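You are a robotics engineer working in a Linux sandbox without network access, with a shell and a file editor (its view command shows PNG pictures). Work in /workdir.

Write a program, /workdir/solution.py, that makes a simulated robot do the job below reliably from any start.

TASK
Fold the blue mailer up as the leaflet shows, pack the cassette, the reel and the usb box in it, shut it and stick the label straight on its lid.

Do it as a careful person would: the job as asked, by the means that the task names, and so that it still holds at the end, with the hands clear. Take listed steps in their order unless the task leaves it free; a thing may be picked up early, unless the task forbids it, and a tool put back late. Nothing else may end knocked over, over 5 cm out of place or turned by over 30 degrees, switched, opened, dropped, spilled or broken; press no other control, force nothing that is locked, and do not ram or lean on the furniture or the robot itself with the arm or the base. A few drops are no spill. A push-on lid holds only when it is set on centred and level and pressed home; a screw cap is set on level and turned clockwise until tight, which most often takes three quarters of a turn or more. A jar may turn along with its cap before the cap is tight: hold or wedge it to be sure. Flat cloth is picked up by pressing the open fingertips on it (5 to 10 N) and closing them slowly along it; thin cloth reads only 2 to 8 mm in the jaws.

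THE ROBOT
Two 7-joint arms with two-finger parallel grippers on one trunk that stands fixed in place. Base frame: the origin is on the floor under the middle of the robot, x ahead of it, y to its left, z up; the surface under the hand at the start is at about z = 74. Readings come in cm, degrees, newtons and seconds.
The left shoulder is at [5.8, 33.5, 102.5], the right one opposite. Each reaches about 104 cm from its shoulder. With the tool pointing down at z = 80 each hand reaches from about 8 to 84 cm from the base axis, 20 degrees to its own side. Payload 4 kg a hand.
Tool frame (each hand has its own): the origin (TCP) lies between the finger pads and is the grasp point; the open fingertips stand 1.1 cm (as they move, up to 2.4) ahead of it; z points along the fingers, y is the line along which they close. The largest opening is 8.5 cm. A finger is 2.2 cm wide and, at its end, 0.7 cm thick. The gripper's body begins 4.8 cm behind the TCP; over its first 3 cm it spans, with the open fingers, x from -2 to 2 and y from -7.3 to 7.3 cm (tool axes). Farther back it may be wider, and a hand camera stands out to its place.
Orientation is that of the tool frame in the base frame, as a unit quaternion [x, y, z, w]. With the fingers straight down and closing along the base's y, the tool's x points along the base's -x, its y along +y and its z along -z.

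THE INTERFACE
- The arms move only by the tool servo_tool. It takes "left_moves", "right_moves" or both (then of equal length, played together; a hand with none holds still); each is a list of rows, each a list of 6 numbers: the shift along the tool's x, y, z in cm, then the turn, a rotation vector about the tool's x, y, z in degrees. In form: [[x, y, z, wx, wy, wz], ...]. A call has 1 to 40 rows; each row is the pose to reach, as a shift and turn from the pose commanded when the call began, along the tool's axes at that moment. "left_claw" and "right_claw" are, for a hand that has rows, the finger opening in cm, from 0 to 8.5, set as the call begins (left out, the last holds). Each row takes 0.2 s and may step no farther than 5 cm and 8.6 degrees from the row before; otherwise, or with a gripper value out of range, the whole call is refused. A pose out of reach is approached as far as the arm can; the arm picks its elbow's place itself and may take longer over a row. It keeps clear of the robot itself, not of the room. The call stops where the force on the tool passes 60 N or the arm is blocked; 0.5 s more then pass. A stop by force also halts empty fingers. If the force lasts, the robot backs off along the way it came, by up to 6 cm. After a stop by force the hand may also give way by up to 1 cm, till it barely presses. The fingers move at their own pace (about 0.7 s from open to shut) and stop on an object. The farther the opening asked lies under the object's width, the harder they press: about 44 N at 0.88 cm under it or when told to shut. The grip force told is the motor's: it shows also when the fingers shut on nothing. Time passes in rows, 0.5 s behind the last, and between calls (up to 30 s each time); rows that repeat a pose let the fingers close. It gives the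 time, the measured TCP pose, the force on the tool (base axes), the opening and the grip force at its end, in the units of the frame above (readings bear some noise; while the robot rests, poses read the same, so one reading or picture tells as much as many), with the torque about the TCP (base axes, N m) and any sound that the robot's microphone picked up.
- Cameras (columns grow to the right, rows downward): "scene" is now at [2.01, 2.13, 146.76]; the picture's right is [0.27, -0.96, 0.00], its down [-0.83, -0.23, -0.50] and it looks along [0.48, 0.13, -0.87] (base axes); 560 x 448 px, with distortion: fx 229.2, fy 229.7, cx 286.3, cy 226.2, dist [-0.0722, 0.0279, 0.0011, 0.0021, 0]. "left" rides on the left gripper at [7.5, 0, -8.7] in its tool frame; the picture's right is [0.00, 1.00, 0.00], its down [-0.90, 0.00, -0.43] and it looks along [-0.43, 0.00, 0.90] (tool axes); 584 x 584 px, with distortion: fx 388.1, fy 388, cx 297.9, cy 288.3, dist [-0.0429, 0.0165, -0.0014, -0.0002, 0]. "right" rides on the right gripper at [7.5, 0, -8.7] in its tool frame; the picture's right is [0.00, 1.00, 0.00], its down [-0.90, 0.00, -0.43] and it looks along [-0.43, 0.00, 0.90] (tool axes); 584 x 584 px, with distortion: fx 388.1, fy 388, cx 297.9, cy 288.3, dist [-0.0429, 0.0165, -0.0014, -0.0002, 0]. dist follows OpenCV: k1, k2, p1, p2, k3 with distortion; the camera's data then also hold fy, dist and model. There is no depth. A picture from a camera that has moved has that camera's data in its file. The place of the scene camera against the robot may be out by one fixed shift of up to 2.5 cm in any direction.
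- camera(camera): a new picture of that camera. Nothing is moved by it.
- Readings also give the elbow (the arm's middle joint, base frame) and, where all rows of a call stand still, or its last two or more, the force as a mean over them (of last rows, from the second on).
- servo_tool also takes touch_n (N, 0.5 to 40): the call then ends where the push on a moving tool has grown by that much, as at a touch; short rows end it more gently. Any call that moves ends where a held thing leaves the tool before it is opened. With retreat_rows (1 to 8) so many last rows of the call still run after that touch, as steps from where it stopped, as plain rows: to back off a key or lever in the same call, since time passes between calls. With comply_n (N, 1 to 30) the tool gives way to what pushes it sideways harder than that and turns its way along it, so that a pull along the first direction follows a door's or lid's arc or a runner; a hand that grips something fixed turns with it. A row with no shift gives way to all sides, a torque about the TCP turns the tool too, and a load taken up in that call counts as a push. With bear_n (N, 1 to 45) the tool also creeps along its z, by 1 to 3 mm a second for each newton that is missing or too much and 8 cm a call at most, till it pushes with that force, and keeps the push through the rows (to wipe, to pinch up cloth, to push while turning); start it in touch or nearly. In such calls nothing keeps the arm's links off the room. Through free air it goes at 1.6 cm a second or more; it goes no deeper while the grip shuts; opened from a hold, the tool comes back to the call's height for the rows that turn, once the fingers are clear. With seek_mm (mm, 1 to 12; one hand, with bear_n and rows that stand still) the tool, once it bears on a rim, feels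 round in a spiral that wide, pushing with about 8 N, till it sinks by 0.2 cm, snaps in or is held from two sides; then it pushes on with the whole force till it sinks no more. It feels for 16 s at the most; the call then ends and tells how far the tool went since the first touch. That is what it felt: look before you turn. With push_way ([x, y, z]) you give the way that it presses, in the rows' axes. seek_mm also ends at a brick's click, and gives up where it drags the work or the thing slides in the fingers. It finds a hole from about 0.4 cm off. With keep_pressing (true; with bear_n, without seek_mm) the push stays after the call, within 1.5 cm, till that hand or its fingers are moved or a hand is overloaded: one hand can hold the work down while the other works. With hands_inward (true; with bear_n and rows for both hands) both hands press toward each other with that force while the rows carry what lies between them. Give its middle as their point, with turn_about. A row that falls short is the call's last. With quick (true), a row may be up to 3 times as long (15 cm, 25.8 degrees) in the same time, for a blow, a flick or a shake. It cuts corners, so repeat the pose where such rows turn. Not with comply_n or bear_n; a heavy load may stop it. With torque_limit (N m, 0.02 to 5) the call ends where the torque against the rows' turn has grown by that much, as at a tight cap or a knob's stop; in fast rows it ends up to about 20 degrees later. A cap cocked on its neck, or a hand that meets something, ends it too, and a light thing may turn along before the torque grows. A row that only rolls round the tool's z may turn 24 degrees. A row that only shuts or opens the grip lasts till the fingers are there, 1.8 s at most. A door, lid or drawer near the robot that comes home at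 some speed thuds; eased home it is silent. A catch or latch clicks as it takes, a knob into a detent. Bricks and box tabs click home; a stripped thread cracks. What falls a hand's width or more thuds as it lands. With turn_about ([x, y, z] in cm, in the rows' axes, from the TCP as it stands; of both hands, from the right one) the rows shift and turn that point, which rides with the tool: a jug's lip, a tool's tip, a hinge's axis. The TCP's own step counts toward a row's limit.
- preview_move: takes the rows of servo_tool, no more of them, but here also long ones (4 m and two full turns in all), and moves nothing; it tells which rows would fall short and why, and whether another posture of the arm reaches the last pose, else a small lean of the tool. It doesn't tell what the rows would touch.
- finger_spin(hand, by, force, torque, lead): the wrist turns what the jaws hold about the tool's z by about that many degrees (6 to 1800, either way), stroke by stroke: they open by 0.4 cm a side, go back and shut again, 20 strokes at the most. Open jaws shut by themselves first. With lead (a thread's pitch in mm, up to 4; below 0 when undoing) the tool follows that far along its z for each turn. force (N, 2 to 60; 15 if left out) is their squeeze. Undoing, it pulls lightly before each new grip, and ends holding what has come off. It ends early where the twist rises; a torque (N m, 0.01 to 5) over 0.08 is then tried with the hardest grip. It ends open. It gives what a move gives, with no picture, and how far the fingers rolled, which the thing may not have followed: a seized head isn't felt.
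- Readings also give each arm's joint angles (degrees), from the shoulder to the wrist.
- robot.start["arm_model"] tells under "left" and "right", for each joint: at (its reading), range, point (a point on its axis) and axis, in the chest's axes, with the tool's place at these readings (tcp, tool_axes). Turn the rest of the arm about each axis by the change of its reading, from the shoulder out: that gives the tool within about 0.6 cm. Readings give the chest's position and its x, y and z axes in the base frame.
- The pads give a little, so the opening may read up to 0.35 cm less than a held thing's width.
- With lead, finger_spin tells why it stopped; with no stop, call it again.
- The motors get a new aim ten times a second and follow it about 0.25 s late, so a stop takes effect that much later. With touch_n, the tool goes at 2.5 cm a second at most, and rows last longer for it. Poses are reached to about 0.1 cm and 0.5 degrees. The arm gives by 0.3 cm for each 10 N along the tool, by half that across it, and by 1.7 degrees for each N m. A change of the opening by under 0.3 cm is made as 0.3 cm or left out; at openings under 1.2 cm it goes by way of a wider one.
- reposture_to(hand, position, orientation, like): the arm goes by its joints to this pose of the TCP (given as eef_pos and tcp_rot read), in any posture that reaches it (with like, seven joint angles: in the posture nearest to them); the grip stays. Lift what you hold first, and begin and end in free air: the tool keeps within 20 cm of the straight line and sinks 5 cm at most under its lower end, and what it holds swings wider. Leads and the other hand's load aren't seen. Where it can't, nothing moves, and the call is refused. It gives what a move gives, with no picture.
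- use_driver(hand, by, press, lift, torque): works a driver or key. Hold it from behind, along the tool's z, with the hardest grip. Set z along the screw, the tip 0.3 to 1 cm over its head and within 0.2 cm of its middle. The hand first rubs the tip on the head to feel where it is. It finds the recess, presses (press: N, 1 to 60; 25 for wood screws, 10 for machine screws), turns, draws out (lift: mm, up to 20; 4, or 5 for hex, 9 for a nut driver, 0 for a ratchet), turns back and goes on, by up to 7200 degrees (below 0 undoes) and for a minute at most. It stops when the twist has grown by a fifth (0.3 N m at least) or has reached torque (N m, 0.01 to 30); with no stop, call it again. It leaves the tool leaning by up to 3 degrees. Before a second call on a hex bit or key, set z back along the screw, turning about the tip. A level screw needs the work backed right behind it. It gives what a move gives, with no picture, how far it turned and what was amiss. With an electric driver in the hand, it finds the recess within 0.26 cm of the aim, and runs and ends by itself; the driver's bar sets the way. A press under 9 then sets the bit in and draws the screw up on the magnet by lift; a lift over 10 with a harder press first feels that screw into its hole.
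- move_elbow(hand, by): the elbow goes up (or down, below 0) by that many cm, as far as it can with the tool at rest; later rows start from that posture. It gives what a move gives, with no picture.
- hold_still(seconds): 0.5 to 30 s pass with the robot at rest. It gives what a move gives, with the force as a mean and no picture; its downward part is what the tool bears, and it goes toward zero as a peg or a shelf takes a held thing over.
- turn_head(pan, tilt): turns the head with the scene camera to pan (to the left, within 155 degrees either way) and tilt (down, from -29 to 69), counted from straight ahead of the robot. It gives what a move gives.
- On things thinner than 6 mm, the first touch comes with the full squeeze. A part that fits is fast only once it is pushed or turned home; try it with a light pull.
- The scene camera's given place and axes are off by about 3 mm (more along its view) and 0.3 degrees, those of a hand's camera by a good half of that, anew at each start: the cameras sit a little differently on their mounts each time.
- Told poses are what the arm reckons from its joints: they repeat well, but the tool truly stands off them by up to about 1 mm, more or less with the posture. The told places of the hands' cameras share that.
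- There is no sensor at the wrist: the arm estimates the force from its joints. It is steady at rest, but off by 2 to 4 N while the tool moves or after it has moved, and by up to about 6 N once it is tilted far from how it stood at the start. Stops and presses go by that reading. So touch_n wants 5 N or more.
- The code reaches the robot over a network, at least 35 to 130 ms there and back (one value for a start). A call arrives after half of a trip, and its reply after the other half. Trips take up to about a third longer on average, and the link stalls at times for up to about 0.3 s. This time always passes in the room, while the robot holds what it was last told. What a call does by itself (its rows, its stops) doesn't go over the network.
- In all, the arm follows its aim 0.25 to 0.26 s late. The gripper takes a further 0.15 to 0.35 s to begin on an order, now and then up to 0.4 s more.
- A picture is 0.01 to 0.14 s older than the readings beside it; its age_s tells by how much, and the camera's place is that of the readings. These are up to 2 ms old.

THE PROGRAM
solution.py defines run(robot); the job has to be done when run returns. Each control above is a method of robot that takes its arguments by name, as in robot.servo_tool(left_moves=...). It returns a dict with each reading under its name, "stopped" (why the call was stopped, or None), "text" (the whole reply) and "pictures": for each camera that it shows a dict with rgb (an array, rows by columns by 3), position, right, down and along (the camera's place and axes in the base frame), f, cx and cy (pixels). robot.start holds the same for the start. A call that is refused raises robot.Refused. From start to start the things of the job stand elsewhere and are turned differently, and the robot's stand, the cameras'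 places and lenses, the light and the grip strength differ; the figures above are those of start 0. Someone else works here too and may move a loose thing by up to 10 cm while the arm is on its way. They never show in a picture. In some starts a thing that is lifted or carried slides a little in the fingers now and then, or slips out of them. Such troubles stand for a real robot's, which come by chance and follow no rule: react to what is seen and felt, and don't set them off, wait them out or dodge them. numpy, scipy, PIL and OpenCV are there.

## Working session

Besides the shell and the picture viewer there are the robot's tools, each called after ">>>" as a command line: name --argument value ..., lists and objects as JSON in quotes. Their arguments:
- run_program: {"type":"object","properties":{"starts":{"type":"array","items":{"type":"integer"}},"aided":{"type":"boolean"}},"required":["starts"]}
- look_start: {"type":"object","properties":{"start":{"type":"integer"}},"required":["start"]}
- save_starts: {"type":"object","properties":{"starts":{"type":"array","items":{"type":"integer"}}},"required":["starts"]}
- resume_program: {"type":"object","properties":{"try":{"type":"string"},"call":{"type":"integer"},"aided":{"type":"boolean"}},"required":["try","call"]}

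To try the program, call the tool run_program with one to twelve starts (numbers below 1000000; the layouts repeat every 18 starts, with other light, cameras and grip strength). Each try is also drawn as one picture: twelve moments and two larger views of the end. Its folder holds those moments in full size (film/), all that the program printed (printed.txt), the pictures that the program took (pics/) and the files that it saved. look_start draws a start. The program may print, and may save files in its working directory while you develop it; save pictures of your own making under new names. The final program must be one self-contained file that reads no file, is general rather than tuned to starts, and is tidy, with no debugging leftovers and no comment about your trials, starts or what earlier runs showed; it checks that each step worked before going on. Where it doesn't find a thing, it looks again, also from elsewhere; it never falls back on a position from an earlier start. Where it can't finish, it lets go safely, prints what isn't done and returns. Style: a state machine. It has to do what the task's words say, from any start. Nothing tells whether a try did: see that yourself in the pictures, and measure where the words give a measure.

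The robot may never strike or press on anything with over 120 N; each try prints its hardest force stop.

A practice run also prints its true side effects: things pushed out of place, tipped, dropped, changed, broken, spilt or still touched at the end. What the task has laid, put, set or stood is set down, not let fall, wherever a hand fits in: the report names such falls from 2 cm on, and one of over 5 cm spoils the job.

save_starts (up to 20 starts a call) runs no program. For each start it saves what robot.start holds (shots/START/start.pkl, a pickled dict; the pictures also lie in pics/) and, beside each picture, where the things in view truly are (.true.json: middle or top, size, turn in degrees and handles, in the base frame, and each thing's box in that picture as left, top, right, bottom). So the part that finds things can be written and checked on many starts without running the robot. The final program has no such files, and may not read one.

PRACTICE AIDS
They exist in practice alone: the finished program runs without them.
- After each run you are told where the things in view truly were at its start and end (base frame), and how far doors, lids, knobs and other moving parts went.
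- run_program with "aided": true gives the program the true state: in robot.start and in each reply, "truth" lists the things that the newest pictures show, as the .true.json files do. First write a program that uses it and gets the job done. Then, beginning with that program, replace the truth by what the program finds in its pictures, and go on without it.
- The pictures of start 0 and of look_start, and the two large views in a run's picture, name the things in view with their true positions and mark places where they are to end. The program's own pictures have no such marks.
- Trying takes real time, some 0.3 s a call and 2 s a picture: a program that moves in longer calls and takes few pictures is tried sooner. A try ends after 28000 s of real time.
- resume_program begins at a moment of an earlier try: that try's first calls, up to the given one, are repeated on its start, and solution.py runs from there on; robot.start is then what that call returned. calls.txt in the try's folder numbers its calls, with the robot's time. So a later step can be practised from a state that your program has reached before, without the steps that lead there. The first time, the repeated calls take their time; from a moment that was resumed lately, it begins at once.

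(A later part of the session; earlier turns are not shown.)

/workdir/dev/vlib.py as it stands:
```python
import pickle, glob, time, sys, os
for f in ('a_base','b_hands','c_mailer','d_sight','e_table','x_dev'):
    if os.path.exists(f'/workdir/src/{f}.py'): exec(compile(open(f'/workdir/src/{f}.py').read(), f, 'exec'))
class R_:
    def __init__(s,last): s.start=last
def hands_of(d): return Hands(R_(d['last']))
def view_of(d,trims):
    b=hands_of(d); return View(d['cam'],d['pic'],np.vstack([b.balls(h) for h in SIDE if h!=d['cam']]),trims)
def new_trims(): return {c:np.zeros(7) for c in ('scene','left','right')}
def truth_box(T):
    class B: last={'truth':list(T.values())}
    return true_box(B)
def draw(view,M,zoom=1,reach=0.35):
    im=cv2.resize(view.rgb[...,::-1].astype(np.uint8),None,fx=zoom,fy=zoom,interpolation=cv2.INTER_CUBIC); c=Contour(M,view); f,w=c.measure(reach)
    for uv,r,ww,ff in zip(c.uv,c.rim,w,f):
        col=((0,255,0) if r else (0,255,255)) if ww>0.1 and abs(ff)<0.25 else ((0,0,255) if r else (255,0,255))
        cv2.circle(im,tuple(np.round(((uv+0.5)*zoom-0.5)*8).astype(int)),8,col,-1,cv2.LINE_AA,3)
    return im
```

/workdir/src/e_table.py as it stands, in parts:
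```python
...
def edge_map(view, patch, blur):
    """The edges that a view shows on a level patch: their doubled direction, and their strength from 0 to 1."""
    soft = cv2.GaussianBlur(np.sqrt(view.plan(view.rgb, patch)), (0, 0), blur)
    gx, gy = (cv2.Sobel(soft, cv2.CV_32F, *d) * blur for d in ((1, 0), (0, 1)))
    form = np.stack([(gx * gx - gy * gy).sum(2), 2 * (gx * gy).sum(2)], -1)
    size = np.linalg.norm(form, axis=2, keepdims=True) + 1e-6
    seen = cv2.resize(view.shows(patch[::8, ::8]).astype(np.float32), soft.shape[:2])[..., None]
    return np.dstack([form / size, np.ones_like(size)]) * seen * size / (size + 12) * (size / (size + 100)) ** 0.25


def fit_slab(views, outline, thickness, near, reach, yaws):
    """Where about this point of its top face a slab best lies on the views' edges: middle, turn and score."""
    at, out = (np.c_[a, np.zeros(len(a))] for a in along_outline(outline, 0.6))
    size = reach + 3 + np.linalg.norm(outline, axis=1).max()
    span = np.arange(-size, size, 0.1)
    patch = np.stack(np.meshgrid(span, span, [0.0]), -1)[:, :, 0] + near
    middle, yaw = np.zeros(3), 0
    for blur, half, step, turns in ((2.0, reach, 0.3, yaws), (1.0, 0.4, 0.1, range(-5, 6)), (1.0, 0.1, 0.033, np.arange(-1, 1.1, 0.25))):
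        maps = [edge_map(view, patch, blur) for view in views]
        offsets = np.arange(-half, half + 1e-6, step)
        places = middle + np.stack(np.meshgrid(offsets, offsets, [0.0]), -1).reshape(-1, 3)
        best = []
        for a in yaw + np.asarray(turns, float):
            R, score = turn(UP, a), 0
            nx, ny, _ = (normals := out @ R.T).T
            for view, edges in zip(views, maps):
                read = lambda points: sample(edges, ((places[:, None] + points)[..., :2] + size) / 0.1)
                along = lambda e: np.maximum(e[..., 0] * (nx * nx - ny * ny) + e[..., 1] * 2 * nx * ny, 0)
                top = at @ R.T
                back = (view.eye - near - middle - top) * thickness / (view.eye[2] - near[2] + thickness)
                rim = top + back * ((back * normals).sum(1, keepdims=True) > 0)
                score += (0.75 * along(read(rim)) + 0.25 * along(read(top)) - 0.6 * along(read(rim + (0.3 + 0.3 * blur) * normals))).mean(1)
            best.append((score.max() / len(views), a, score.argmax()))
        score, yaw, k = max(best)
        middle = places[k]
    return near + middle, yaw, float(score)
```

View /workdir/pics/s.png

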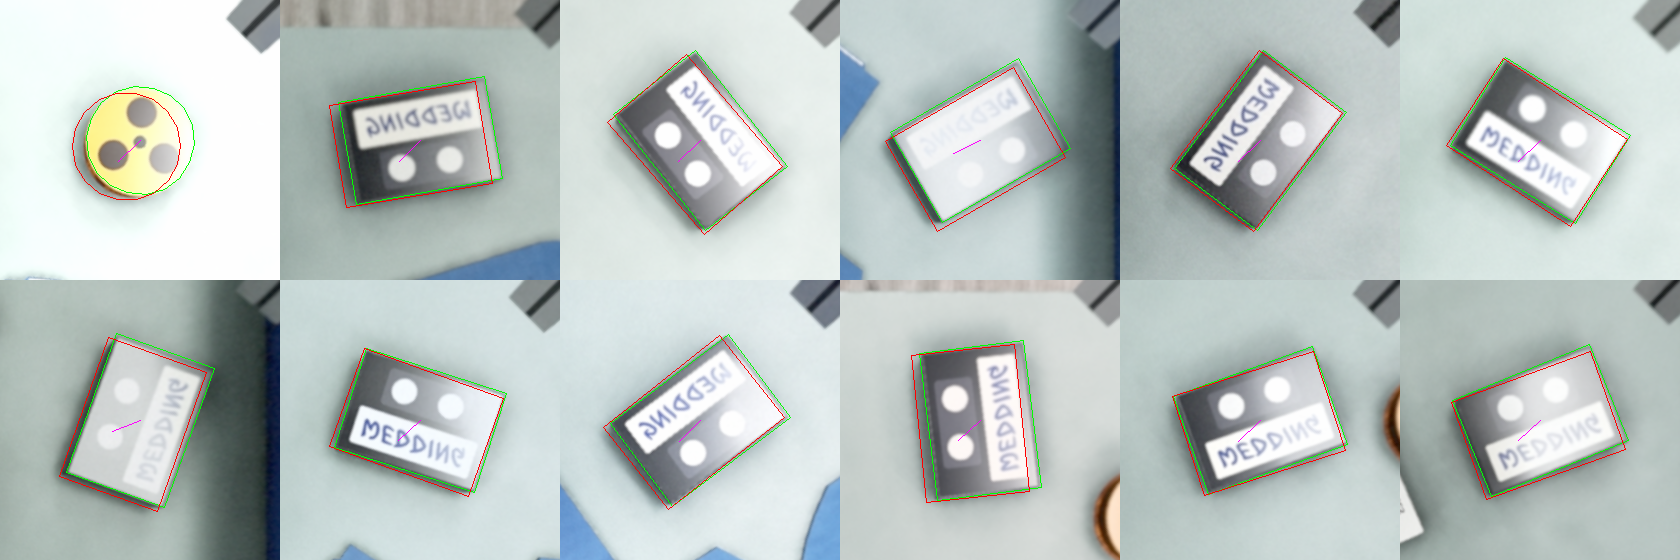

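```bash
cd /workdir/src; python3 - <<'E'
s=open('e_table.py').read()
s=s.replace("    return np.dstack([form / size, np.ones_like(size)]) * seen * size / (size + 12) * (size / (size + 100)) ** 0.25",
"    peak = cv2.dilate(size, np.ones((5, 5), np.uint8))[..., None]\n    return form / (peak + 6) * (peak / (peak + 100)) ** 0.25 * seen")
s=s.replace("their doubled direction, and their strength from 0 to 1","their doubled direction, with a length from 0 to 1")
s=s.replace("- 0.6 * along(","- 0.5 * along(")
open('e_table.py','w').write(s)
E
time python3 ../dev/v2.py | grep -v side
```

```text
    0.1/1/0.17:0.11 0.5/-2/0.30:0.27 0.1/-0/0.21:0.15 | 0.1/-3/0.44:0.29 0.3/0/0.47:0.35 0.3/0/0.41:0.28 | 0.2/0/0.32:0.09 0.8/0/0.32:0.17 0.1/0/0.30:0.11 | L[-0.1 -0.1]/0.2/0.51 L[0.  0.1]/0.2/0.78
    0.2/-1/0.34:0.19 0.1/0/0.41:0.28 0.1/-1/0.36:0.20 | 0.1/0/0.51:0.27 0.5/1/0.44:0.26 0.1/0/0.42:0.27 | 0.2/0/0.38:0.16 0.2/0/0.58:0.23 0.2/0/0.48:0.17 | L[0.3 0. ]/-0.8/0.54 L[-0.   0.1]/0.0/0.82
    0.1/-0/0.23:0.17 0.1/-0/0.50:0.27 0.1/-0/0.37:0.22 | 0.2/0/0.34:0.25 0.3/-4/0.40:0.34 0.1/0/0.29:0.21 | 0.1/0/0.31:0.10 0.1/0/0.49:0.15 0.0/0/0.40:0.12 | L[ 0.2 -0. ]/-0.5/0.56 L[0.1 0.1]/-0.5/0.79
    0.2/-0/0.32:0.19 0.1/0/0.40:0.26 0.1/0/0.35:0.21 | 0.2/2/0.41:0.32 0.5/-0/0.38:0.27 0.5/0/0.36:0.23 | 0.1/0/0.31:0.13 0.1/0/0.50:0.19 0.1/0/0.40:0.13 | L[-0.  -0.2]/0.2/0.47 L[-0. -0.]/0.0/0.76
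    0.0/-0/0.36:0.23 0.1/-0/0.44:0.30 0.1/-0/0.38:0.25 | 0.1/1/0.50:0.26 0.3/-2/0.40:0.34 0.2/-0/0.42:0.26 | 0.1/0/0.33:0.17 0.1/0/0.51:0.15 0.1/0/0.42:0.13 | L[ 0.2 -0.2]/0.5/0.51 L[ 0.1 -0. ]/0.2/0.73
    0.2/-4/0.21:0.16 0.1/-1/0.47:0.29 0.1/-1/0.34:0.18 | 0.1/-0/0.50:0.33 0.1/1/0.39:0.27 0.1/-0/0.42:0.28 | 0.4/0/0.28:0.17 0.1/0/0.48:0.18 0.1/0/0.36:0.15 | L[-0.2 -0.2]/-0.2/0.40 L[-0.   0.1]/-0.2/0.75
    0.1/-1/0.37:0.20 0.1/0/0.45:0.26 0.1/0/0.39:0.24 | 0.3/-4/0.40:0.30 0.3/1/0.51:0.31 0.3/1/0.42:0.28 | 0.1/0/0.36:0.15 0.1/0/0.47:0.19 0.1/0/0.41:0.13 | L[ 0. -0.]/0.2/0.53 L[-0.1  0. ]/0.5/0.79
    0.1/-1/0.42:0.22 0.1/0/0.45:0.32 0.1/0/0.41:0.24 | 0.0/-1/0.58:0.41 0.2/2/0.46:0.27 0.1/0/0.48:0.36 | 0.1/0/0.34:0.15 0.0/0/0.51:0.16 0.0/0/0.42:0.15 | L[ 0.3 -0.2]/0.0/0.42 L[0.1 0. ]/0.0/0.84
    0.1/-1/0.31:0.21 0.0/0/0.51:0.27 0.0/-0/0.40:0.23 | 0.1/2/0.33:0.24 0.3/-2/0.43:0.40 0.2/0/0.30:0.25 | 0.3/0/0.45:0.21 0.2/0/0.58:0.17 0.2/0/0.47:0.18 | L[-0.1 -0.4]/0.5/0.62 L[ 0.  -0.2]/0.2/0.79
    0.1/0/0.22:0.15 0.0/0/0.46:0.28 0.0/0/0.34:0.24 | 0.2/0/0.52:0.35 0.5/1/0.51:0.27 0.1/1/0.44:0.24 | 0.1/0/0.37:0.13 0.1/0/0.53:0.16 0.1/0/0.44:0.12 | L[ 0.  -0.2]/0.0/0.42 L[-0.   0.1]/0.0/0.67
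    0.2/0/0.27:0.21 0.0/0/0.39:0.25 0.0/0/0.31:0.20 | 0.2/-1/0.50:0.40 0.1/-2/0.42:0.22 0.1/1/0.43:0.30 | 0.3/0/0.35:0.15 0.1/0/0.53:0.16 0.1/0/0.43:0.15 | L[ 0.1 -0.2]/0.0/0.52 L[0.1 0. ]/0.2/0.80
    2.8/0/0.29:0.15 0.0/0/0.54:0.29 0.0/0/0.36:0.20 | 0.2/0/0.37:0.28 0.2/-1/0.37:0.24 0.2/1/0.36:0.23 | 0.2/0/0.31:0.11 0.1/0/0.51:0.17 0.1/0/0.41:0.13 | L[-0.  -0.2]/-0.2/0.43 L[ 0. -0.]/-0.2/0.77
real	0m20.822s
user	0m20.896s
sys	0m0.111s
```

```bash
cd /workdir; ls src dev; wc -l src/*.py; cat src/mk.sh
```

```text
dev:
e1.py
e2.py
e3.py
e4.py
e5.py
e6.py
e7.py
geo.py
kin.py
lib0.py
libx.py
ortho.py
sheet.py
topview.py
v1.py
v2.py
v3.py
vlib.py

src:
a_base.py
b_hands.py
c_mailer.py
d_sight.py
e10.py
e11.py
e12.py
e13.py
e14.py
e15.py
e16.py
e17.py
e18.py
e19.py
e20.py
e21.py
e22.py
e23.py
e24.py
e25.py
e26.py
e27.py
e28.py
e8.py
e9.py
e_table.py
fake.py
job.py
mk.sh
x_dev.py
   94 src/a_base.py
  122 src/b_hands.py
   91 src/c_mailer.py
  201 src/d_sight.py
  163 src/e10.py
   57 src/e11.py
   17 src/e12.py
   13 src/e13.py
   24 src/e14.py
   15 src/e15.py
   11 src/e16.py
   10 src/e17.py
    9 src/e18.py
   19 src/e19.py
    6 src/e20.py
   16 src/e21.py
   13 src/e22.py
   19 src/e23.py
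   17 src/e24.py
    9 src/e25.py
   28 src/e26.py
   32 src/e27.py
   35 src/e28.py
   61 src/e8.py
   40 src/e9.py
  101 src/e_table.py
  107 src/fake.py
  335 src/job.py
   45 src/x_dev.py
 1710 total
#!/bin/sh
# usage: mk.sh file...  (joined after the common parts)
cd /workdir/src && cat a_base.py b_hands.py c_mailer.py "$@" > ../solution.py && python3 -m py_compile ../solution.py
```

```bash
cd /workdir/src; cat a_base.py b_hands.py c_mailer.py
```

```text
import math
import re
import numpy as np
import cv2
from scipy.spatial.transform import Rotation as Rot

TABLE = 74.0
SIDE = {'left': -1, 'right': 1}
CAM_AT = np.array([7.5, 0, -8.7])
CAM_AXES = np.array([[0, 1, 0], [-0.9023, 0, -0.4311], [-0.4311, 0, 0.9023]]).T
UP = np.array([0, 0, 1.0])
JOINT_STIFFNESS = np.array([115e3] * 4 + [60e3] * 3)
TOOL_GIVE = np.diag([0.015, 0.015, 0.03])


class Failed(Exception):
    """A step that did not work."""


def vec(*v):
    return np.array(v, float)


def unit(v):
    v = np.asarray(v, float)
    return v / np.linalg.norm(v)


def wrap(a, about=0.0, period=360.0):
    return (a - about + period / 2) % period - period / 2 + about


def turn(axis, deg):
    return cv2.Rodrigues(np.asarray(axis, float) * math.radians(deg))[0]


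def heading(deg):
    return vec(math.cos(math.radians(deg)), math.sin(math.radians(deg)), 0)


def tool(lean_x, lean_y, camera):
    """Tool axes: the wrist leans toward +x and +y by these degrees, the camera stands at that heading."""
    return turn((-lean_y, lean_x, 0), 1) @ turn(UP, camera) @ np.diag([1.0, -1, -1])


def untool(R, hand):
    """The arguments of tool() for these axes, with the heading in the range that this wrist can turn through."""
    up = -R[:, 2]
    size = math.hypot(up[0], up[1])
    lean = up[:2] / max(size, 1e-9) * math.degrees(math.atan2(size, up[2]))
    x = turn((-lean[1], lean[0], 0), -1) @ R[:, 0]
    return vec(*lean, wrap(math.degrees(math.atan2(x[1], x[0])), 60 * SIDE[hand]))


def tip_length(opening):
    """How far the fingertips stand ahead of the TCP."""
    return math.sqrt(5.715 ** 2 - (opening / 2 - 0.53) ** 2) - 3.3


def corner(R, way, opening=0.0):
    """The point of the fingertips, in tool axes, that lies farthest along a direction."""
    d = np.clip(8 * R.T @ way, -1, 1)
    return vec(1.1 * d[0], (opening / 2 + 0.7) * d[1], tip_length(opening))


def ramp(x, xs, ys):
    return float(np.interp(x, xs, ys))


def other(hand):
    return 'left' if hand == 'right' else 'right'


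def arm_span(hand, pose):
    """From the wrist's centre to the shoulder, with the tool at this pose."""
    return vec(5.8, -33.5 * SIDE[hand], 102.5) - pose[0] + 31 * pose[1][:, 2]


def reaching(hand, place, lean, camera):
    """The pose (place(R), R) that leans as little more as the arm needs to reach it."""
    lean = vec(*lean)
    for _ in range(40):
        R = tool(*lean, camera)
        span = arm_span(hand, (place(R), R))
        size = np.linalg.norm(span)
        if 30 < size < 69:
            break
        lean += unit(span[:2]) * np.sign(size - 50)
    return place(R), R


def viewing(hand, target, distance, lean, camera):
    """The pose in which the hand's camera has the target in the part of its picture that the fingers leave free."""
    return reaching(hand, lambda R: target - R @ (CAM_AT + distance * vec(-0.26, 0, 0.966)), lean, camera)


class Hands:
    """Moves the arms along poses (position, axes) given in the base frame."""

    def __init__(self, robot):
        self.robot = robot
        self.last = dict(robot.start)
        self.aim = {h: self.pose(h) for h in SIDE}
        self.carrying = False

    def pose(self, hand):
        return vec(*self.last[hand + '_eef_pos']), Rot.from_quat(self.last[hand + '_tcp_rot']).as_matrix()

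    def force(self, hand):
        return vec(*self.last[hand + '_wrist_force'])

    def opening(self, hand):
        return self.last[hand + '_gripper_width']

    def lag(self, hand):
        return self.pose(hand)[0] - self.aim[hand][0]

    def softness(self, hand):
        """The matrix that takes a force on the fingertips to how far they give."""
        model = self.robot.start['arm_model'][hand]
        R, t, points, axes = np.eye(3), np.zeros(3), [], []
        for now, then, point, axis in zip(self.last[hand + '_joint angles'], model['at'], model['point'], model['axis']):
            points.append(R @ point + t)
            axes.append(R @ axis)
            E = turn(unit(axis), now - then)
            R, t = R @ E, t + R @ (point - E @ point)
        J = np.cross(axes, R @ model['tcp'] + t - np.array(points)).T
        axes = self.aim[hand][1]
        return J @ np.diag(1 / JOINT_STIFFNESS) @ J.T + axes @ TOOL_GIVE @ axes.T

    def load(self, hand):
        """The force on the tool, told from how far it stands off its aim."""
        return np.linalg.solve(self.softness(hand), self.lag(hand))

    def pushing(self, hand, pose, force):
        """The aim that makes the tool, stopped at this pose, push with this force."""
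        return pose[0] + self.softness(hand) @ force, pose[1]

    def rows(self, hand, poses, step):
        out, (p0, R0) = [], self.aim[hand]
        for p1, R1 in poses:
            a0, a1 = untool(R0, hand), untool(R1, hand)
            angle = np.linalg.norm(a1 - a0) * (1 + 0.004 * np.hypot(*np.maximum(abs(a0[:2]), abs(a1[:2]))))
            n = max(1, math.ceil(np.linalg.norm(p1 - p0) / step), math.ceil(angle / 7.5))
            out += [(p0 + (p1 - p0) * k / n, tool(*(a0 + (a1 - a0) * k / n))) for k in range(1, n + 1)]
            p0, R0 = p1, R1
        return out

    def move(self, paths, claws=None, step=4.0, rest=0, **how):
        """Runs each hand through its poses; returns why it stopped early, or None."""
        rows = {h: self.rows(h, poses, step) for h, poses in paths.items()}
        n = max(map(len, rows.values())) + rest
        rows = {h: r + r[-1:] * (n - len(r)) for h, r in rows.items()}
        claws = {h + '_claw': float(w) for h, w in (claws or {}).items() if w is not None}
        while n:
            size = min(n, 40)
            for h, r in rows.items():
                for k in range(1, size):
                    if np.trace(self.aim[h][1].T @ r[k][1]) < -0.8:
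                        size = k
                        break
            args = {}
            for h, r in rows.items():
                p0, R0 = self.aim[h]
                args[h + '_moves'] = [[*map(float, R0.T @ (p - p0)), *map(float, Rot.from_matrix(R0.T @ R).as_rotvec(degrees=True))]
                                      for p, R in r[:size]]
            self.last.update(self.robot.servo_tool(**args, **claws, **how))
            why = self.last['stopped'] or ('out of reach' if 'out of reach' in self.last['text'] else None)
            slid = why and re.search(r'row (\d+).*held thing left', why)
            if slid and not self.carrying:
                size, why = int(slid[1]) - 1, None
            for h in rows:
                self.aim[h] = self.pose(h) if why or slid else rows[h][size - 1]
                rows[h] = rows[h][size:]
            if why:
                return why
            n, claws = n - size, {}
        return None

    def go(self, hand, *poses, claw=None, **how):
        why = self.move({hand: poses}, {hand: claw}, **how)
        if why:
            raise Failed(f'the {hand} hand was stopped: {why}')

    def both(self, left, right, claws=(None, None), **how):
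        why = self.move({'left': left, 'right': right}, dict(zip(SIDE, claws)), **how)
        if why:
            raise Failed(f'the hands were stopped: {why}')

    def raised(self, hand, height):
        """The present aim, moved straight up to at least this height over the table."""
        p, R = self.aim[hand]
        return vec(p[0], p[1], max(p[2], TABLE + height)), R

    def unwind(self, hand):
        """Rolls a wrist that is wound the wrong way round to the middle of its range."""
        if self.last[hand + '_joint angles'][6] < -100:
            rows = [[0, 0, 0, 0, 0, -20 * SIDE[hand] * k] for k in range(1, 10)]
            self.last.update(self.robot.servo_tool(**{hand + '_moves': rows}))
            self.aim[hand] = self.pose(hand)

    def wait(self, seconds):
        self.last.update(self.robot.hold_still(seconds=seconds))

    def balls(self, hand):
        """Balls (x, y, z, radius) that cover the gripper and the arm."""
        (p, R), w = self.pose(hand), self.opening(hand) / 2
        shape = [(0, s * y, z, r) for s in (-1, 1) for y, z, r in ((w + 0.4, 1.4, 1.5), (w + 0.5, -0.3, 1.6), (w + 1.3, -2.4, 2.2), (w / 2 + 2.8, -4.6, 2.6), (4.4, -7, 3))]
        shape += [(8.3, 0, -9.7, 2.8), (5, 2, -15, 4), (5, -2, -15, 4)] + [(0, 0, z, 4.8) for z in range(-9, -30, -4)]
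        shape, elbow = np.array(shape), vec(*self.last[hand + '_elbow'])
        arm = np.linspace(p - 31 * R[:, 2], elbow, 9)
        return np.vstack([np.c_[shape[:, :3] @ R.T + p, shape[:, 3]], np.c_[arm, np.full(9, 7.0)]])

    def picture(self, camera):
        self.last.update(self.robot.camera(camera=camera))
        return self.last['pictures'][camera]


CARD = 0.3


def mailer_panels():
    """The blank as name: (parent, point on the crease, its axis, outline). X runs along the box, Y toward the lid."""
    def strip(x, y0, y1):
        return [(-x, y0), (x, y0), (x, y1), (-x, y1)]
    tuck = [(7.8, 23.06), (7.8, 26.6), (7.5, 27.75), (6.65, 28.6), (5.5, 28.9)]
    panels = {'base': (None, (0, 5.65), (-1, 0), strip(9.32, -5.65, 5.65)),
              'front': ('base', (0, -5.65), (-1, 0), strip(9.1, -12.12, -5.65)),
              'back': ('base', (0, 5.65), (1, 0), strip(9.1, 5.65, 12.14)),
              'lid': ('back', (0, 12.14), (1, 0), strip(8.18, 12.14, 23.06)),
              'tuck': ('lid', (0, 23.06), (1, 0), tuck + [(-x, y) for x, y in tuck[::-1]])}
    ear = [(9.0, 6.0), (14.2, 6.0), (14.2, 10.35), (11.7, 11.75), (9.0, 11.9)]
    sides = {'outer': ('base', [(9.32, -5.8), (15.83, -5.8), (15.83, 5.8), (9.32, 5.8)]),
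             'top': ('outer', [(15.83, -5.35), (16.5, -5.35), (16.5, 5.35), (15.83, 5.35)]),
             'inner': ('top', [(16.5, -5.33), (22.7, -5.05), (22.7, 5.05), (16.5, 5.33)]),
             'back ear': ('back', ear),
             'front ear': ('front', [(x, -y) for x, y in ear]),
             'wing': ('lid', [(8.18, 12.3), (9.6, 12.7), (11.0, 13.65), (12.4, 15.1), (13.75, 17.05), (13.75, 20.4), (8.18, 22.35)])}
    for hand, s in SIDE.items():
        for name, (parent, outline) in sides.items():
            panels[f'{hand} {name}'] = (f'{hand} {parent}' if parent in sides else parent, (s * outline[0][0], 0), (0, -s),
                                        [(s * x, y) for x, y in outline])
    return {name: (parent, vec(*at, CARD / 2), vec(*axis, 0), np.array(outline, float))
            for name, (parent, at, axis, outline) in panels.items()}


PANELS = mailer_panels()


class Mailer:
    """Where the mailer lies and how far each crease is folded."""

    def __init__(self, x, y, yaw, folds=None):
        self.x, self.y, self.yaw = x, y, yaw
        self.folds = {name: 0.0 for name in PANELS}
        self.folds.update(folds or {})
        self.known = None

    def folded(self, folds):
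        return Mailer(self.x, self.y, self.yaw, {**self.folds, **folds})

    def frames(self):
        """For each panel, the axes and origin that take a point of the flat blank to where the panel now has it."""
        if self.known is None:
            done = {None: (turn(UP, self.yaw), vec(self.x, self.y, TABLE))}
            for name, (parent, at, axis, _) in PANELS.items():
                (R0, t0), R = done[parent], turn(axis, self.folds[name])
                done[name] = R0 @ R, t0 + R0 @ (at - R @ at)
            self.known = tuple(map(np.array, zip(*list(done.values())[1:])))
        return self.known

    def frame(self, panel='base'):
        return tuple(part[list(PANELS).index(panel)] for part in self.frames())

    def point(self, x, y, z=0.0, panel='base'):
        R, t = self.frame(panel)
        return R @ vec(x, y, z) + t

    def tool(self, lean_x, lean_y, camera=-90):
        return turn(UP, self.yaw) @ tool(lean_x, lean_y, camera)

    def tip_at(self, x, y, z, R, opening=0.0):
        """The pose with the lowest point of the fingertips at this place of the mailer's frame."""
        return self.point(x, y, z) - R @ corner(R, -UP, opening), R

    def way(self, x, y, z=0.0):
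        return turn(UP, self.yaw) @ vec(x, y, z)

    def face_push(self, panel, x, y, R, gap=0.0, tip=None):
        """The pose in which the fingertips touch the panel's outer face at this point of the blank."""
        if tip is None:
            tip = corner(R, self.frame(panel)[0][:, 2])
        return self.point(x, y, -gap, panel) - R @ tip, R

    def edge_push(self, panel, x, y, along, R, overlap, gap=0.0, opening=0.0):
        """The pose in which the panel's edge lies on the side of the shut fingers, this far up from their tips.

        Where the tips would then pass through the panel, they touch its face instead."""
        P = self.frame(panel)[0]
        edge, inward, z = self.point(x, y, 0, panel), P[:, 2], R[:, 2]
        outward = P @ vec(along[1], -along[0], 0)
        toward = unit(np.cross(P @ vec(*along, 0), z))
        toward *= np.sign(toward @ (inward - outward))
        depth = z @ inward
        if depth > 0:
            z, toward = unit(z - depth * inward), inward
        return edge + overlap * z - gap * toward - R @ corner(R, toward, opening), R
```

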